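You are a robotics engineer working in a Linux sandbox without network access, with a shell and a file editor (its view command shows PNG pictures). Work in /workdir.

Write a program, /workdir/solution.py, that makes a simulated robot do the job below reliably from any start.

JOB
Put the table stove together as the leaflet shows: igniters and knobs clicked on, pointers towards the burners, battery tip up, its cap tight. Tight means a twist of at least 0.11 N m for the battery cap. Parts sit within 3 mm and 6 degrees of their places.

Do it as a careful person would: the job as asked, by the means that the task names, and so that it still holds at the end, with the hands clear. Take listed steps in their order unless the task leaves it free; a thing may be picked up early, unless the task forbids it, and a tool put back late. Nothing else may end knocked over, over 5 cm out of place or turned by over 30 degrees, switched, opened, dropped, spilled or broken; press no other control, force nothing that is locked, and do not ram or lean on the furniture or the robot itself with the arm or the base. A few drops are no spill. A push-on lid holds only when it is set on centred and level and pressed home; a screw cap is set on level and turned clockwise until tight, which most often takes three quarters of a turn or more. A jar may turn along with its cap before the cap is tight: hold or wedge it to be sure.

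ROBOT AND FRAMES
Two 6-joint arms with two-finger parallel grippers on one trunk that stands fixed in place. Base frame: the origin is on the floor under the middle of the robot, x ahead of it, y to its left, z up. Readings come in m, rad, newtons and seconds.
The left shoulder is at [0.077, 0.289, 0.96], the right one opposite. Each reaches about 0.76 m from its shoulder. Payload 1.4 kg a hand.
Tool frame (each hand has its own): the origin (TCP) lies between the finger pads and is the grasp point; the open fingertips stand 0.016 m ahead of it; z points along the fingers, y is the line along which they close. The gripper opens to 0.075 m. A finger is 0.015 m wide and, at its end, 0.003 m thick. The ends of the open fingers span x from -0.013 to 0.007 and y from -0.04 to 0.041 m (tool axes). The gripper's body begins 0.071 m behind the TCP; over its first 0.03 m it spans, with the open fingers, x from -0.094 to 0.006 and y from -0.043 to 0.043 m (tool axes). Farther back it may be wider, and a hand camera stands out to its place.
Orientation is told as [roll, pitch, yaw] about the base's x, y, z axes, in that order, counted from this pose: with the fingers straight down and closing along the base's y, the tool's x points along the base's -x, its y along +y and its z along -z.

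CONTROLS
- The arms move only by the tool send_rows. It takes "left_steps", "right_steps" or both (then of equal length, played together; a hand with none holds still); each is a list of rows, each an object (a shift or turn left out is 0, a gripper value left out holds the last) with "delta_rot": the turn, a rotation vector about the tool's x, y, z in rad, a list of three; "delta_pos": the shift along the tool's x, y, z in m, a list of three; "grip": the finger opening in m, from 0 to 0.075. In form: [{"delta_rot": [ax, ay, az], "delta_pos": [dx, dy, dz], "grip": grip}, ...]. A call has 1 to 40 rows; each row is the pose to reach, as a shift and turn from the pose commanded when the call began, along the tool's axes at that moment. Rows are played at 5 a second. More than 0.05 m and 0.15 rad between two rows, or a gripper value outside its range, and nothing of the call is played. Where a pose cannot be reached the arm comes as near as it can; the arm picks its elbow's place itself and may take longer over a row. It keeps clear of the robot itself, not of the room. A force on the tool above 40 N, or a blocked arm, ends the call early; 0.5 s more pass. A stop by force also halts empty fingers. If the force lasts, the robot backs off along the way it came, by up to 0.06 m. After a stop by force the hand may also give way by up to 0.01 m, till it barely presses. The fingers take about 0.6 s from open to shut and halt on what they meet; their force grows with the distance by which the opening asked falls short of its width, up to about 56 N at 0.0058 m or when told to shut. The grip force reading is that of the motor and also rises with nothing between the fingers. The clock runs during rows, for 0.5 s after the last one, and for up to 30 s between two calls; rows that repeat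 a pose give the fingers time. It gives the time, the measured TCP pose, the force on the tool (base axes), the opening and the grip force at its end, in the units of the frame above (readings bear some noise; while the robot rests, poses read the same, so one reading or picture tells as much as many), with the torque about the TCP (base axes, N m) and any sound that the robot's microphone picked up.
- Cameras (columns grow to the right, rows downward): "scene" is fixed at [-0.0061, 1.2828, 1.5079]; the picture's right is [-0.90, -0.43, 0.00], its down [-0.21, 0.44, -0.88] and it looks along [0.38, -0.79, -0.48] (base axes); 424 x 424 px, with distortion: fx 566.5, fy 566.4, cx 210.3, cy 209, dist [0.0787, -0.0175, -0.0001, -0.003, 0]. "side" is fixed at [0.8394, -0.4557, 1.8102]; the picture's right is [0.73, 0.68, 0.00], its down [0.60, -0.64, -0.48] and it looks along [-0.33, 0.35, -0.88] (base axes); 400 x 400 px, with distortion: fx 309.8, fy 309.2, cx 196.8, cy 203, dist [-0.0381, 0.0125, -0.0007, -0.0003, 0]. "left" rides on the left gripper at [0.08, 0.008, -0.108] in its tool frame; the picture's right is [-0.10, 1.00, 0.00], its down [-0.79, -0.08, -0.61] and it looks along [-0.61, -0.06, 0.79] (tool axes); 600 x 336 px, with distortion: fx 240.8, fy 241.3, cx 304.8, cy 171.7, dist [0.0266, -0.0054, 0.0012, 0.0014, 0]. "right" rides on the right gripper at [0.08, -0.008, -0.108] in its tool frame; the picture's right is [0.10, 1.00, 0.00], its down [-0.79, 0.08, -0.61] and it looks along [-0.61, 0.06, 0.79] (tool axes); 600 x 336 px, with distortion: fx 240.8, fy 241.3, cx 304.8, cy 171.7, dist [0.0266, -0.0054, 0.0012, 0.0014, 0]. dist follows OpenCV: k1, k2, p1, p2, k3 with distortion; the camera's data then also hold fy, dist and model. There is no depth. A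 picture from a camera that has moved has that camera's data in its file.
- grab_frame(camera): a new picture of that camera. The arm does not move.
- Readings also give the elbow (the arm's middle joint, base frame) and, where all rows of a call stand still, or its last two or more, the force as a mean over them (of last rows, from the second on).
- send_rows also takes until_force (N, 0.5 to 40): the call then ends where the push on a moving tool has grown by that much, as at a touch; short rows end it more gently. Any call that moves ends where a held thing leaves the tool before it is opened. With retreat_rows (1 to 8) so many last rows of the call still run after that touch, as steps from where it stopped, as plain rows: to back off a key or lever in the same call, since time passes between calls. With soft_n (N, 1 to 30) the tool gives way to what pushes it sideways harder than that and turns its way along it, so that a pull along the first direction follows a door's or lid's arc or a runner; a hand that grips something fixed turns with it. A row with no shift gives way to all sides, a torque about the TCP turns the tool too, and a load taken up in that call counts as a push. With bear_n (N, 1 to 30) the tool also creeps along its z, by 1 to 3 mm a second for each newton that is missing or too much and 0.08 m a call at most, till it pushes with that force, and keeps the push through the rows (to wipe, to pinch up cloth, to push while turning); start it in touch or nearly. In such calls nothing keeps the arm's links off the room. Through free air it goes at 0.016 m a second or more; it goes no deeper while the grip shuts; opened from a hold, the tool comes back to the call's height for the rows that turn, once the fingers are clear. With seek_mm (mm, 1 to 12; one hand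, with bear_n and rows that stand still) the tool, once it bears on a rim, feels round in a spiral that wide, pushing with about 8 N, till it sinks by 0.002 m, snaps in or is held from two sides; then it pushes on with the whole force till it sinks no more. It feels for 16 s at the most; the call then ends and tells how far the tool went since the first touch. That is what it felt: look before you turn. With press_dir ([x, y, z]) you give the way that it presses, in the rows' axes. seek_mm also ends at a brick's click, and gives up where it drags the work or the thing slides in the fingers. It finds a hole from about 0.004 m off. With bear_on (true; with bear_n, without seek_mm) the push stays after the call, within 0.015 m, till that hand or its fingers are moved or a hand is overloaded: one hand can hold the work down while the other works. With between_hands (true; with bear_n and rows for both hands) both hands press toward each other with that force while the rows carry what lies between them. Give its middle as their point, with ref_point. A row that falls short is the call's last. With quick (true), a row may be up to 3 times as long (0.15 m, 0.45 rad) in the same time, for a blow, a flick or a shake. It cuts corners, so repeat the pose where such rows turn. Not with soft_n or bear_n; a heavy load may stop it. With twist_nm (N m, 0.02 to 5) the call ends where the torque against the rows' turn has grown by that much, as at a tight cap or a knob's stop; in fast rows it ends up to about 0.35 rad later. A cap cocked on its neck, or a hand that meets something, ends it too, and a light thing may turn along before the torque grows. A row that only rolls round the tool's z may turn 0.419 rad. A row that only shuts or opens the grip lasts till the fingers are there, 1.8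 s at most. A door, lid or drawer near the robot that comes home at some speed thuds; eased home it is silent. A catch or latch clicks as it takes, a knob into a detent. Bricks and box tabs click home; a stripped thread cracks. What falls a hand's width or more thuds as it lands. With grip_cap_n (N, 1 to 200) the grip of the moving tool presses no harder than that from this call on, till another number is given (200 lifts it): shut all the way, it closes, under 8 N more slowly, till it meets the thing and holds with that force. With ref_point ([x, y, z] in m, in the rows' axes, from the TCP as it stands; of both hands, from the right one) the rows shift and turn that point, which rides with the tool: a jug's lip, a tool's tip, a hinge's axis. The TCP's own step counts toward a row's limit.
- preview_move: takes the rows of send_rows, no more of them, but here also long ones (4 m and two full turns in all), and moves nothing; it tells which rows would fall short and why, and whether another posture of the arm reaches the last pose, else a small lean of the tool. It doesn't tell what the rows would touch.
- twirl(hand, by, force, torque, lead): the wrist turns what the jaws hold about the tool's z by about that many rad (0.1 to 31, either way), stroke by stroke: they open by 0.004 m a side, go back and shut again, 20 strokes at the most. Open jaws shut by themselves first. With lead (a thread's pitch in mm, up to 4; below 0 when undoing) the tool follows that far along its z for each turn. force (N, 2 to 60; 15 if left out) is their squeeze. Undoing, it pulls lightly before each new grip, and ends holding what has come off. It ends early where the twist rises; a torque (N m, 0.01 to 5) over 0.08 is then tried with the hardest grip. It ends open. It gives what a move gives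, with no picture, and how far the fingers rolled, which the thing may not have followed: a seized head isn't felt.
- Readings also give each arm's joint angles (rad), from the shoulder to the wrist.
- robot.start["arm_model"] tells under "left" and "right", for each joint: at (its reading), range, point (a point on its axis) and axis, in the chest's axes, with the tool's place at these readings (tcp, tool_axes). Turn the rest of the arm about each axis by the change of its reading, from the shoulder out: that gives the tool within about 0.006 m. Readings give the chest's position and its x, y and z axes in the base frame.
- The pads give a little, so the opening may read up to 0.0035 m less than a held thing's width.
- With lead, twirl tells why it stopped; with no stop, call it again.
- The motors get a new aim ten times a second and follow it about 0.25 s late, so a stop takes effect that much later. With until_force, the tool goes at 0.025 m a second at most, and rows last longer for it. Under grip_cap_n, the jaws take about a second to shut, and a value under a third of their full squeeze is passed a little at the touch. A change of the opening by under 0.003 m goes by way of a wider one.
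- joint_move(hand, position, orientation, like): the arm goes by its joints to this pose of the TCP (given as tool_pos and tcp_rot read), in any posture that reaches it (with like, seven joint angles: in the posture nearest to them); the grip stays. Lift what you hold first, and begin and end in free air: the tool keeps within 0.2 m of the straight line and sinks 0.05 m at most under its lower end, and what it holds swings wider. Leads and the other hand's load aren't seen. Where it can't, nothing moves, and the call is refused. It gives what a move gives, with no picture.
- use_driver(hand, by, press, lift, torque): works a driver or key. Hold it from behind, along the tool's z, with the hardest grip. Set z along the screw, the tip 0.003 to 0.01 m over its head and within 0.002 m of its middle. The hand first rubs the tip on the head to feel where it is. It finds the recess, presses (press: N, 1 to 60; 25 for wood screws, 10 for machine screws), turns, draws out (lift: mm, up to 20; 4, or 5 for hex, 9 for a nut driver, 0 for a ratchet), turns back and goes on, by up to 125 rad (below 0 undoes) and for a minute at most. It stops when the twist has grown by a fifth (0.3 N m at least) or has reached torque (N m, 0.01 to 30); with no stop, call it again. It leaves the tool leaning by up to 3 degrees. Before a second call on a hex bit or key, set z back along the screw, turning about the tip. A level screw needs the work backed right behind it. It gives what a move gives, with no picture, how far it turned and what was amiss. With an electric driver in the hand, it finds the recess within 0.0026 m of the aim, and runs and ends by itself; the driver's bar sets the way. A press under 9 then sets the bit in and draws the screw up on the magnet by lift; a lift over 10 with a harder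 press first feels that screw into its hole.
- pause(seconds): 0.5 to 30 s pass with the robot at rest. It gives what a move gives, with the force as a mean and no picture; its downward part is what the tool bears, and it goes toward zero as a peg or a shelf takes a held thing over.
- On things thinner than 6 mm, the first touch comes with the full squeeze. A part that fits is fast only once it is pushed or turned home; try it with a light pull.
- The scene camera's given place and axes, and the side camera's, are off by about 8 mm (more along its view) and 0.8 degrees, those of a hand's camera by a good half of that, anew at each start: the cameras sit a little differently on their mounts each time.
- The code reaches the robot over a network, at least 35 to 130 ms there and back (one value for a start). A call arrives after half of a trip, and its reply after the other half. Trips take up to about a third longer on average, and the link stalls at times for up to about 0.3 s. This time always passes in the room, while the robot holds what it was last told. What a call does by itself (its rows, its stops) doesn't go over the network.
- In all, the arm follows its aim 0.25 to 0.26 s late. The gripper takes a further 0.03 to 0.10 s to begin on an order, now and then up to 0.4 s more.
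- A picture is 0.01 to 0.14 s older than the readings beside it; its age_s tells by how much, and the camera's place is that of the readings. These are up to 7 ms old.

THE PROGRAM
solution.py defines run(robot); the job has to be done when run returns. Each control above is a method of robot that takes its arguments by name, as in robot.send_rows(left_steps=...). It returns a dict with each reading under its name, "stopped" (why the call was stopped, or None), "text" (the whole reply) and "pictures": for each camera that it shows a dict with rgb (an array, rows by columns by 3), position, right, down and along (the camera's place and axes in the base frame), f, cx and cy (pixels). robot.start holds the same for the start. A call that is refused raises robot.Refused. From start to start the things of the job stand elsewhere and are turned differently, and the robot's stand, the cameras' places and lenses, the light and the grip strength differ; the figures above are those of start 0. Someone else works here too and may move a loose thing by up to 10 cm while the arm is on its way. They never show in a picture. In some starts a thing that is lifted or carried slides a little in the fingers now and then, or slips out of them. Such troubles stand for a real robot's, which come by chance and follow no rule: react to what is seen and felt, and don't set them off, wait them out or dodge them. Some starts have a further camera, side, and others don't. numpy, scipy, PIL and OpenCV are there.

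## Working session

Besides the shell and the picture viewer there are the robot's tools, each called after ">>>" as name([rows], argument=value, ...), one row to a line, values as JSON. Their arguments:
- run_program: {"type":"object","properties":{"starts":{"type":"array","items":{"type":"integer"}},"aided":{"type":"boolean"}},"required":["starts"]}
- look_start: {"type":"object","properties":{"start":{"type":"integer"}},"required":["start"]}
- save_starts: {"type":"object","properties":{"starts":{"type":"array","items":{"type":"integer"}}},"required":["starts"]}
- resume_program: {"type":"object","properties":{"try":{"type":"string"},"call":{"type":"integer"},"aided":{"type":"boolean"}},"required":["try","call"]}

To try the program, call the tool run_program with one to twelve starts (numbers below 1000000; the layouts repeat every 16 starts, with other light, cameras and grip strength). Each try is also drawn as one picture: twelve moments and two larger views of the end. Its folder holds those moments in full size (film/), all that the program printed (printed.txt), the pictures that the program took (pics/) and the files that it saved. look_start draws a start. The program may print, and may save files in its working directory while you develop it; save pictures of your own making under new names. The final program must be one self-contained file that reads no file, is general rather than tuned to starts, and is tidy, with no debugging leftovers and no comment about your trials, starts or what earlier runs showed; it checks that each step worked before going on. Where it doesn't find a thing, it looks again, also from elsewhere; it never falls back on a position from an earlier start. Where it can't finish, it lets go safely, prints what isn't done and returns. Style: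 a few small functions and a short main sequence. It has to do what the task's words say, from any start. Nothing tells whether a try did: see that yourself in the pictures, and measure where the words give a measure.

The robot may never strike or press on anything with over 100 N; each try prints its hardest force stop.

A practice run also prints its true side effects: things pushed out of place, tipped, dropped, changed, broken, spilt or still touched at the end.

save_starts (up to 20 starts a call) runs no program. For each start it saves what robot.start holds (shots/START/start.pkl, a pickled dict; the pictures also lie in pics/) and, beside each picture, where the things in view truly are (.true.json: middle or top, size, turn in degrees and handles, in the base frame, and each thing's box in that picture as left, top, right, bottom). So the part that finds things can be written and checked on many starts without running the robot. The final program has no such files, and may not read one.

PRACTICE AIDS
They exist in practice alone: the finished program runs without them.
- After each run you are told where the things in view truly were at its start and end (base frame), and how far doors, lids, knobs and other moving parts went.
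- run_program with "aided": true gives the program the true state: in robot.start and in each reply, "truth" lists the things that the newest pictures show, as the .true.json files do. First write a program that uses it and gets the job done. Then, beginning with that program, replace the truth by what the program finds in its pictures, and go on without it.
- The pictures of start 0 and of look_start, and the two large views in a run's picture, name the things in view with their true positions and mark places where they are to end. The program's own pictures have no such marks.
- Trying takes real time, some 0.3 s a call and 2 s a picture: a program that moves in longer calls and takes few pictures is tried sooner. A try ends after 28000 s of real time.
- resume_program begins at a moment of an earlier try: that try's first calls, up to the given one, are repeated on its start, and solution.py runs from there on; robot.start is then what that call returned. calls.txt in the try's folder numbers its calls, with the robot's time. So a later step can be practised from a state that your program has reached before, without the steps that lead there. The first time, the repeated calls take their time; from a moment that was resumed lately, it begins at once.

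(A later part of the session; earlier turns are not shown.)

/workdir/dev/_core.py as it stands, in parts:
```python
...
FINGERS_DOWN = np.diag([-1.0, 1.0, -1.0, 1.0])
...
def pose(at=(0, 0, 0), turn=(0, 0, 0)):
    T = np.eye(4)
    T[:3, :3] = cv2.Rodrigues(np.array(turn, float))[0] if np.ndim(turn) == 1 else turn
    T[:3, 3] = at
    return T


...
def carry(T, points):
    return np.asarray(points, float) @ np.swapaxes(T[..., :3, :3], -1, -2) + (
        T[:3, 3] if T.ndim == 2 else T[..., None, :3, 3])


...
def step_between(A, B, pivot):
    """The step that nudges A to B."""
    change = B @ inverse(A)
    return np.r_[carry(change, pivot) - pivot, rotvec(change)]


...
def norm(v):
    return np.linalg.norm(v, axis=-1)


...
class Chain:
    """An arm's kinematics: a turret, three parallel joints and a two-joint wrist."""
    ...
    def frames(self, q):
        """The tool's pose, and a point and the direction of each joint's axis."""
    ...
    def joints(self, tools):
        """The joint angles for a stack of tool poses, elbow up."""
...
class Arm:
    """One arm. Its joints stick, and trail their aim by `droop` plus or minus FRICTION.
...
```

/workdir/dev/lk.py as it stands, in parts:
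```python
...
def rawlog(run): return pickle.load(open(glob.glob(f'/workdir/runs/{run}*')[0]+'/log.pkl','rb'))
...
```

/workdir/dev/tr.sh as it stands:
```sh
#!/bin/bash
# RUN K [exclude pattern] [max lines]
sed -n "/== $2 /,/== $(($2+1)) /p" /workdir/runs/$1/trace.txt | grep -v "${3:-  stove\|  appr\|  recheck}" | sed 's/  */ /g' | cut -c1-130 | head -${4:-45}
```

```bash
cd /workdir; H=0 python dev/lk.py 023_start1114:162,164,166,198,210 2>&1 | tail -3; python - <<'EOF'
import cv2,numpy as np
a=cv2.imread('/workdir/v/a.png'); b=cv2.imread('/workdir/runs/023_start1114/film.png'); print(a.shape,b.shape)
EOF
ls runs/023_start1114 runs/023_start1114/film | head -50 | tr '\n' ' '
```

```text
(672, 1800, 3) (1000, 1280, 3)
runs/023_start1114: calls.txt cp00.pkl cp01.pkl cp02.pkl cp03.pkl cp04.pkl cp05.pkl cp06.pkl cp07.pkl cp08.pkl cp09.pkl cp10.pkl cp11.pkl cp12.pkl cp13.pkl cp14.pkl cp15.pkl cp16.pkl cp17.pkl cp18.pkl film film.png log.pkl pics printed.txt solution.py trace.txt  runs/023_start1114/film: 00_0s.png 01_67s.png 02_119s.png 03_209s.png 04_333s.png 05_614s.png 06_998s.png 07_1297s.png 08_1607s.png 09_1882s.png 10_2323s.png 11_2780s.png 
```

View /workdir/v/a.png

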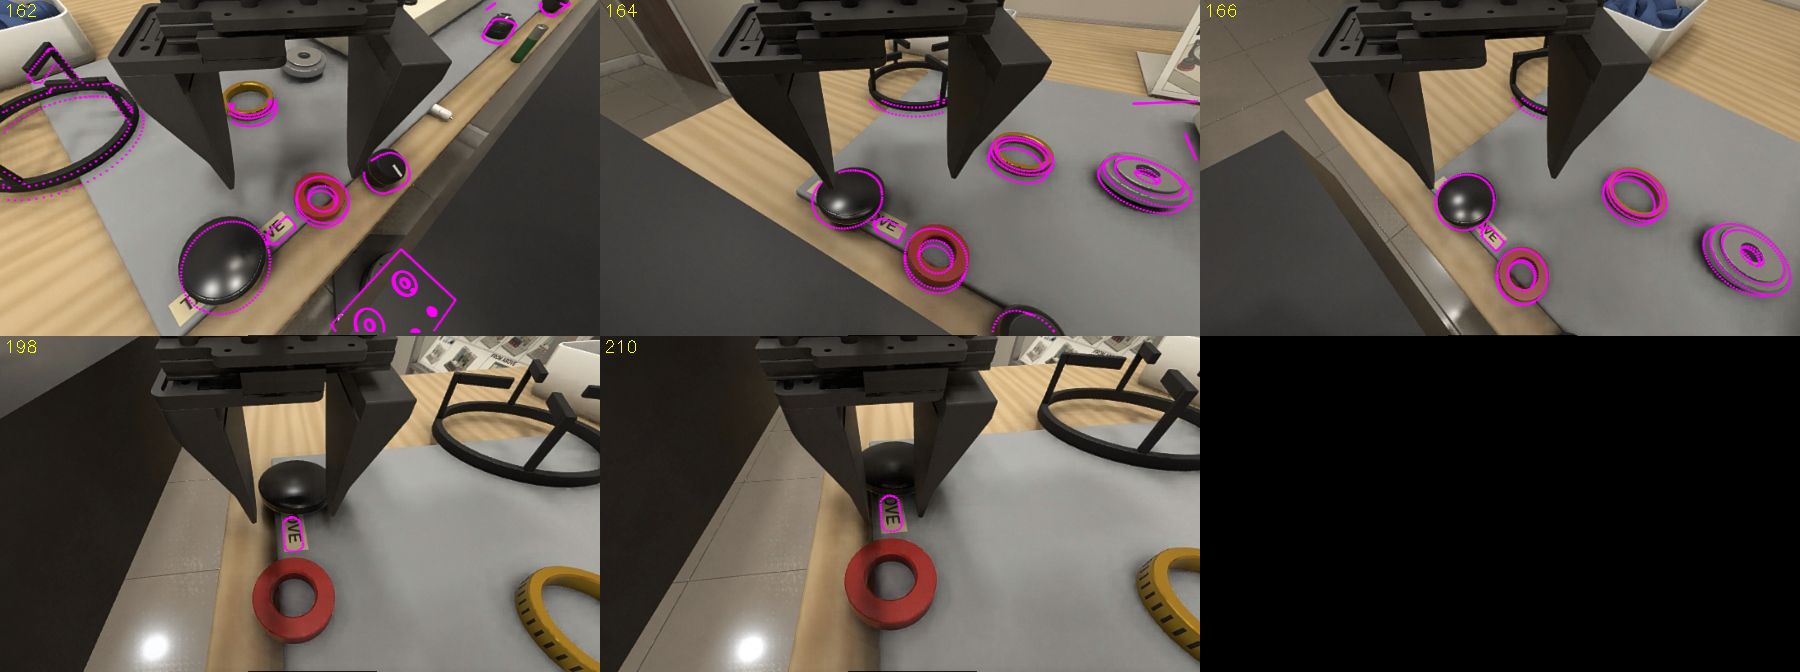

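```bash
cd /workdir/dev; cat > t_aim.py <<'EOF'
from lk import *
run,side,lo,hi=sys.argv[1:5]; k=0; aim=None; log=rawlog(run); ch=Chain(log[0][2],side)
for n,kw,r,t in log[1:]:
    if n=='note': continue
    k+=1
    if n=='joint_move' and kw['hand']==side: aim=pose(kw['position'],Rotation.from_euler('xyz',kw['orientation']).as_matrix())@FINGERS_DOWN
    if n=='send_rows' and side+'_steps' in kw:
        row=kw[side+'_steps'][-1]; aim=aim@pose(row['delta_pos'],row['delta_rot'])
        if int(lo)<=k<=int(hi):
            R=pose(r[side+'_tool_pos'],Rotation.from_euler('xyz',r[side+'_tcp_rot']).as_matrix())@FINGERS_DOWN; s=step_between(R,aim,R[:3,3])
            q,qa=ch.joints(np.array([R,aim])); d=qa-q; tau=Arm.STIFFNESS*np.sign(d)*np.maximum(abs(d)-Arm.FRICTION,0); _,P,A=ch.frames(q); J=np.c_[np.cross(A,carry(R,[0,0,.01])-P),A].T
            F=np.linalg.lstsq(J[:3].T,tau,rcond=None)[0]; W=np.linalg.solve(J.T,tau)
            print(k,'%.0f mm %.3f rad'%(norm(s[:3])*1e3,norm(s[3:])),'dq',d.round(2),'F',F.round(0),'W',W.round(1),'x %.0f'%(R[0,3]*1e3))
EOF
python t_aim.py 023_start1114 right 836 838;  python t_aim.py 023_start1115 right 124 131; python t_aim.py 023_start1115 right 156 158; python t_aim.py 023_start1090 right 174 178; python t_aim.py 022_start1098 right 124 128; cd ..; bash dev/tr.sh 023_start1115 15 "  stove\|  appr\|  recheck\|  ease" 40 | cut -c1-110; sed -n '/== 16/,$p' runs/023_start1115/trace.txt | grep -v "  stove\|  appr\|  recheck" | cut -c1-110 | tail -12
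```

```text
836 90 mm 0.299 rad dq [-0.04 -0.01 -0.09 -0.18  0.08  0.01] F [17.  2. -6.] W [25.3  5.2 -1.7 -1.3  2.7  0.7] x 340
837 115 mm 0.392 rad dq [-0.05 -0.02 -0.11 -0.24  0.11  0.02] F [22.  3. -8.] W [29.9  5.5 -4.2 -1.5  2.5  0.9] x 341
838 119 mm 0.407 rad dq [-0.05 -0.02 -0.11 -0.25  0.11  0.02] F [23.  4. -8.] W [30.5  5.9 -4.7 -1.4  2.5  0.9] x 342
124 62 mm 0.205 rad dq [ 0.03  0.    0.05  0.15 -0.03  0.  ] F [-17.  -3.   3.] W [-14.9  -2.8   4.1   0.3   0.9   0.1] x 699
125 75 mm 0.259 rad dq [ 0.04 -0.01  0.06  0.21 -0.03  0.01] F [-25.  -5.   5.] W [-19.1  -3.2   6.3   0.2   2.   -0.1] x 696
126 86 mm 0.291 rad dq [ 0.05  0.    0.05  0.23 -0.03  0.01] F [-24.  -4.   5.] W [-10.3   2.4   8.3  -0.6   4.5  -1. ] x 683
127 99 mm 0.328 rad dq [ 0.05  0.01  0.07  0.25 -0.04  0.01] F [-28.  -5.   6.] W [-18.6  -0.6   8.5  -0.1   3.4  -0.5] x 672
128 108 mm 0.359 rad dq [ 0.06  0.02  0.07  0.26 -0.05  0.  ] F [-28.  -4.   6.] W [-17.4   0.5   9.4  -0.2   4.1  -0.7] x 659
129 112 mm 0.373 rad dq [ 0.06  0.01  0.08  0.27 -0.05  0.01] F [-31.  -5.   6.] W [-22.9  -2.    9.5   0.2   3.4  -0.3] x 651
130 111 mm 0.371 rad dq [ 0.06  0.01  0.08  0.27 -0.05  0.01] F [-29.  -4.   6.] W [-19.1   0.2  10.1  -0.2   4.2  -0.6] x 640
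131 110 mm 0.367 rad dq [ 0.06  0.02  0.07  0.27 -0.05  0.01] F [-26.  -3.   6.] W [-14.9   2.9  10.7  -0.6   5.1  -1.1] x 628
156 93 mm 0.310 rad dq [ 0.05  0.01  0.05  0.23 -0.06  0.02] F [-20.  -2.   5.] W [-8.8  2.4  8.2 -1.7  3.6  0. ] x 629
157 105 mm 0.349 rad dq [ 0.06  0.01  0.06  0.26 -0.06  0.02] F [-23.  -3.   6.] W [-11.7   1.8   8.9  -1.6   3.6   0.1] x 628
158 107 mm 0.360 rad dq [ 0.06  0.02  0.06  0.27 -0.06  0.02] F [-23.  -3.   6.] W [-10.1   2.3   9.6  -1.9   4.2   0.1] x 628
174 67 mm 0.222 rad dq [-0.04 -0.   -0.07 -0.12  0.08  0.  ] F [13.  3. -3.] W [21.1  9.2  0.7 -2.4  2.6  0.3] x 390
175 84 mm 0.293 rad dq [-0.05 -0.01 -0.07 -0.18  0.12 -0.  ] F [16.  3. -4.] W [21.4  7.4 -2.1 -1.9  1.4  0.4] x 392
176 96 mm 0.344 rad dq [-0.04 -0.01 -0.09 -0.2   0.13  0.03] F [19.  6. -5.] W [30.5 15.7  0.1 -4.   3.2  0.3] x 406
177 104 mm 0.376 rad dq [-0.04 -0.01 -0.1  -0.23  0.13  0.04] F [20.  7. -6.] W [31.3 16.2 -0.8 -3.8  3.   0.3] x 406
178 104 mm 0.380 rad dq [-0.04 -0.02 -0.09 -0.24  0.13  0.04] F [19.  7. -6.] W [25.5 12.8 -3.  -2.7  1.5  0.1] x 406
124 53 mm 0.173 rad dq [-0.03 -0.   -0.05 -0.11  0.05 -0.02] F [ 9.  1. -3.] W [11.9  2.3 -1.9 -0.5  0.9  0.1] x 339
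125 73 mm 0.243 rad dq [-0.04 -0.   -0.07 -0.15  0.08 -0.02] F [14.  2. -5.] W [17.8  3.5 -2.8 -1.   1.3  0.3] x 340
126 85 mm 0.305 rad dq [-0.03 -0.02 -0.07 -0.2   0.1   0.02] F [15.  3. -6.] W [15.   4.4 -5.8 -0.9 -0.2  0.1] x 351
127 99 mm 0.354 rad dq [-0.03 -0.02 -0.08 -0.23  0.1   0.02] F [17.  4. -7.] W [18.1  5.6 -6.8 -1.  -0.   0.2] x 352
128 104 mm 0.364 rad dq [-0.03 -0.02 -0.09 -0.23  0.08  0.02] F [18.  5. -7.] W [20.4  6.1 -6.3 -0.8  0.6  0.2] x 362
956 == 15 knob cpu 168
956 plan left 10.3 False
961 inspect True 0.48 moved -6.4 -4.2 0.5 at 499.4 138.6 750.1 tilt 0
961 plan left 10.3 False
970 picked left z 751.5 pitch -5 gap 32.9
972 load 0.53 sur 1.3 step 0.1 -0.0 0.7 at -212.7 315.1 -40.1 tilt 2.9 gap 32.9 UNSURE yaw -5.1
975 load 0.57 sur 0.9 step -0.1 0.1 0.6 at -209.2 313.1 -42.6 tilt 2.2 gap 32.9 UNSURE yaw -5.8
977 load 0.56 sur 1.0 step -0.1 0.1 0.6 at -211.3 314.3 -58.3 tilt 0.5 gap 32.9 UNSURE yaw -5.9
980 plan left 5.7 True
984 inspect True 0.48 moved -4.6 0.3 5.7 at 438.6 302.9 756.4 tilt 0
984 plan left 5.4 True
993 picked left z 758.7 pitch -48 gap 32.3
995 load 0.53 sur 0.4 step 0.1 -0.1 -0.2 at -3.2 -8.9 48.8 tilt 0.8 gap 32.3 UNSURE yaw -1.7
997 load 0.30 sur 0.4 step 0.2 -0.1 -0.1 at -2.6 -2.7 29.6 tilt 0.6 gap 32.3 UNSURE yaw 0.0
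1001 load 0.16 sur 0.3 step -0.0 -0.0 -0.1 at 2.8 -2.7 20.6 tilt 1.1 gap 32.3 UNSURE yaw 0.0
1005 load 0.14 sur 0.2 step -0.0 -0.1 -0.0 at 5.1 -4.0 20.9 tilt 1.7 gap 32.3 UNSURE yaw -0.2
1009 load 0.11 sur 0.2 step 0.0 -0.1 0.2 at 6.5 -5.4 21.2 tilt 2.3 gap 32.3 UNSURE yaw -0.4
1016 send {'bear_n': 3} t2304 F 0.2 -0.9 4.6 Mz 0.08 []
1017 load 0.09 sur 0.3 step 0.1 -0.0 0.3 at 7.8 -5.1 21.2 tilt 2.9 gap 32.3 UNSURE yaw -0.4
1019 load 0.10 sur 0.3 step 0.1 -0.0 0.2 at 7.8 -5.3 22.3 tilt 3.0 gap 32.3 UNSURE yaw -0.4
1021 load 0.24 sur 1.8 step 0.0 -0.1 0.5 at -1.2 0.6 22.5 tilt 0.4 gap 32.3 UNSURE yaw -0.1
1026 load 0.20 sur 0.7 step 0.0 -0.1 0.4 at 0.0 -1.3 20.2 tilt 0.3 gap 32.3 UNSURE yaw 0.1
1030 load 0.16 sur 1.1 step -0.1 -0.1 0.6 at 1.9 -1.1 20.4 tilt 0.5 gap 32.3 UNSURE yaw 0.1
1034 load 0.22 sur 1.3 step -0.0 -0.1 1.1 at 2.2 -1.6 22.2 tilt 0.7 gap 32.3 UNSURE yaw 0.2
1041 send {'bear_n': 3} t2361 F 0.2 -0.2 5.4 Mz 0.09 []
1042 load 0.11 sur 0.3 step 0.1 -0.1 0.2 at 7.3 -3.9 21.3 tilt 2.5 gap 32.3 UNSURE yaw -0.3
1044 load 0.33 sur 0.6 step 0.1 -0.1 -0.1 at 9.6 -3.5 31.3 tilt 2.6 gap 32.3 UNSURE yaw -0.5
1046 load 0.30 sur 0.5 step -0.1 -0.1 -0.3 at 0.8 0.6 25.6 tilt 0.4 gap 32.3 UNSURE yaw 0.2
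1050 load 0.14 sur 0.2 step 0.1 -0.1 0.1 at 1.2 -1.0 20.3 tilt 0.6 gap 32.3 UNSURE yaw -0.2
1054 load 0.28 sur 0.3 step -0.0 -0.1 0.0 at 2.4 -1.0 23.0 tilt 0.6 gap 32.3 UNSURE yaw 0.1
1058 load 0.16 sur 0.2 step -0.0 -0.1 0.1 at 2.1 -1.7 20.7 tilt 0.7 gap 32.3 UNSURE yaw -0.0
1064 send {'bear_n': 3} t2412 F -1.7 0.1 4.0 Mz 0.07 []
1065 load 0.08 sur 0.3 step 0.1 -0.1 0.3 at 6.2 -3.7 21.2 tilt 2.1 gap 32.3 UNSURE yaw -0.6
1067 load 0.11 sur 0.3 step 0.1 -0.1 0.2 at 5.5 -4.2 23.5 tilt 2.1 gap 32.3 UNSURE yaw -0.6
1069 load 0.34 sur 0.6 step 0.1 -0.2 -0.1 at 0.6 -0.9 28.2 tilt 0.7 gap 32.3 UNSURE yaw -0.3
1074 load 0.11 sur 0.3 step 0.1 -0.1 0.3 at 3.7 -3.5 20.8 tilt 1.6 gap 32.3 UNSURE yaw -0.4
1078 load 0.12 sur 0.3 step 0.1 -0.1 0.3 at 3.2 -2.3 20.6 tilt 1.3 gap 32.3 UNSURE yaw -0.2
1082 load 0.12 sur 0.3 step -0.0 -0.1 0.1 at 1.5 -2.1 20.3 tilt 0.9 gap 32.3 UNSURE yaw -0.3
1088 send {'bear_n': 3} t2466 F 0.2 -0.2 4.2 Mz 0.11 []
1089 load 0.13 sur 0.3 step 0.1 -0.1 0.2 at 5.6 -2.6 21.1 tilt 2.0 gap 32.3 UNSURE yaw -0.3
1227  inspect True 0.49 moved -3.2 -6.3 -5.7 at 403.7 -293.6 737.6 tilt 0
1227   plan right 3.8 True
1237  picked right z 739.0 pitch -38 gap 12.5
1239   load 0.75 sur 0.4 step -0.4 -0.1 -0.1 at 1.1 2.8 73.3 tilt 0.2 gap 12.5
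1241   load 0.73 sur 1.2 step 0.9 0.8 0.1 at -0.2 -0.0 59.5 tilt 1.9 gap 12.5
1246   load 0.71 sur 1.1 step 0.6 0.8 0.0 at -6.5 -2.2 54.3 tilt 1.2 gap 12.5
1251   load 0.72 sur 0.5 step 0.0 0.4 -0.1 at 0.1 -1.3 56.6 tilt 1.0 gap 12.5
1256   load 0.73 sur 0.8 step 0.4 0.6 -0.0 at 2.2 -0.9 47.9 tilt 0.7 gap 12.5
1263   send {'bear_n': 3} t2872 F 8.3 3.8 5.3 Mz -0.12   []
1264   load 0.34 sur 0.3 step -0.1 0.2 -0.0 at -0.7 -0.3 12.1 tilt 1.0 gap 12.5 UNSURE
1267  sits True 0.80 -0.4 -0.4 -0.3 tilt 0.1 yaw -0.0
1268 END cpu 222
```

```bash
cd /workdir/dev; python - <<'EOF'
s=open('t_aim.py').read()
s=s[:s.index("            F=np.linalg")]+"""            J=np.c_[np.cross(A,R[:3,3]-P),A].T; W=np.r_[r[side+'_ft_force'],r[side+'_moment']]
            print(k,'dq',' '.join('%6.3f'%x for x in d),'| tau',' '.join('%5.1f'%x for x in -J.T@W),'| W',' '.join('%5.1f'%x for x in W),'x %.0f'%(R[0,3]*1e3))
"""
open('t_aim.py','w').write(s)
EOF
python t_aim.py 023_start1114 right 835 839;  python t_aim.py 023_start1115 right 124 130; python t_aim.py 023_start1115 right 154 159; cd ..;  H=0 python dev/lk.py 023_start1115:997,1005,1017,1021,1042,119
```

```text
835 dq -0.035 -0.013 -0.071 -0.139  0.057  0.008 | tau  -2.4  -3.5  -7.0  -3.3   0.9   0.5 | W -17.8  -2.9  -6.5   0.4  -0.7  -0.1 x 339
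836 dq -0.041 -0.009 -0.094 -0.178  0.079  0.006 | tau  -2.9  -4.0  -7.9  -3.8   1.1   0.4 | W -20.5  -2.4  -7.0   0.4  -0.7  -0.2 x 340
837 dq -0.048 -0.017 -0.110 -0.241  0.108  0.016 | tau  -3.9  -4.3  -8.9  -4.5   1.5   0.5 | W -24.4  -1.2  -6.5   0.3  -0.7  -0.2 x 341
838 dq -0.048 -0.019 -0.112 -0.252  0.106  0.018 | tau  -3.7  -4.8  -9.3  -4.6   1.4   0.5 | W -24.5  -2.1  -8.1   0.4  -0.7  -0.2 x 342
839 dq -0.046 -0.022 -0.109 -0.256  0.105  0.020 | tau  -3.6  -4.8  -9.6  -4.8   1.4   0.6 | W -25.3  -2.8  -7.7   0.4  -0.7  -0.2 x 342
124 dq  0.032  0.002  0.047  0.149 -0.030  0.002 | tau   2.0   3.4   4.2   2.9  -0.0  -0.0 | W  15.2   2.1   2.3   0.0   0.0   0.1 x 699
125 dq  0.039 -0.010  0.061  0.206 -0.031  0.013 | tau   2.4   1.9   4.1   2.9  -0.1   0.0 | W  19.9   3.6  -0.5  -0.3   0.1  -0.1 x 696
126 dq  0.046  0.003  0.054  0.231 -0.034  0.014 | tau   3.0   2.7   4.8   3.2  -0.2   0.1 | W  19.8   2.2   0.6  -0.1   0.0   0.1 x 683
127 dq  0.052  0.005  0.069  0.248 -0.040  0.012 | tau   3.9   2.7   5.1   3.3  -0.3   0.0 | W  20.7   1.1   0.4  -0.0  -0.0   0.2 x 672
128 dq  0.055  0.016  0.070  0.262 -0.050  0.005 | tau   4.0   3.4   5.6   3.4  -0.3   0.0 | W  20.0   0.5   1.7   0.0  -0.0   0.3 x 659
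129 dq  0.057  0.008  0.082  0.271 -0.054  0.007 | tau   4.3   2.9   5.5   3.3  -0.4   0.0 | W  20.6   0.3   0.8   0.0  -0.0   0.2 x 651
130 dq  0.058  0.012  0.077  0.271 -0.054  0.007 | tau   4.2   2.7   5.5   3.3  -0.4   0.0 | W  20.8   0.5   0.4   0.0  -0.0   0.2 x 640
154 dq  0.041 -0.001  0.061  0.140 -0.041  0.016 | tau   2.9   3.0   4.5   3.1  -0.6   0.2 | W  14.4   0.3   2.3   0.2   0.1   0.2 x 631
155 dq  0.047  0.003  0.052  0.200 -0.049  0.021 | tau   3.4   2.6   4.7   3.3  -0.6   0.2 | W  16.3   0.0   1.1   0.3   0.1   0.2 x 629
156 dq  0.052  0.011  0.053  0.232 -0.057  0.022 | tau   4.6   1.8   3.3   2.5  -0.9   0.3 | W  12.6  -3.5   0.3   0.5  -0.1   0.2 x 629
157 dq  0.057  0.015  0.060  0.259 -0.064  0.023 | tau   4.5   4.1   6.0   3.9  -0.9   0.3 | W  18.8  -1.0   3.2   0.3   0.1   0.2 x 628
158 dq  0.057  0.017  0.059  0.269 -0.065  0.023 | tau   4.0   3.7   5.8   3.9  -0.8   0.2 | W  18.8   0.0   2.4   0.3   0.1   0.2 x 628
159 dq  0.056  0.019  0.056  0.271 -0.061  0.024 | tau   4.7   2.1   3.9   2.8  -0.9   0.3 | W  14.3  -2.9   0.4   0.4  -0.1   0.2 x 628
```

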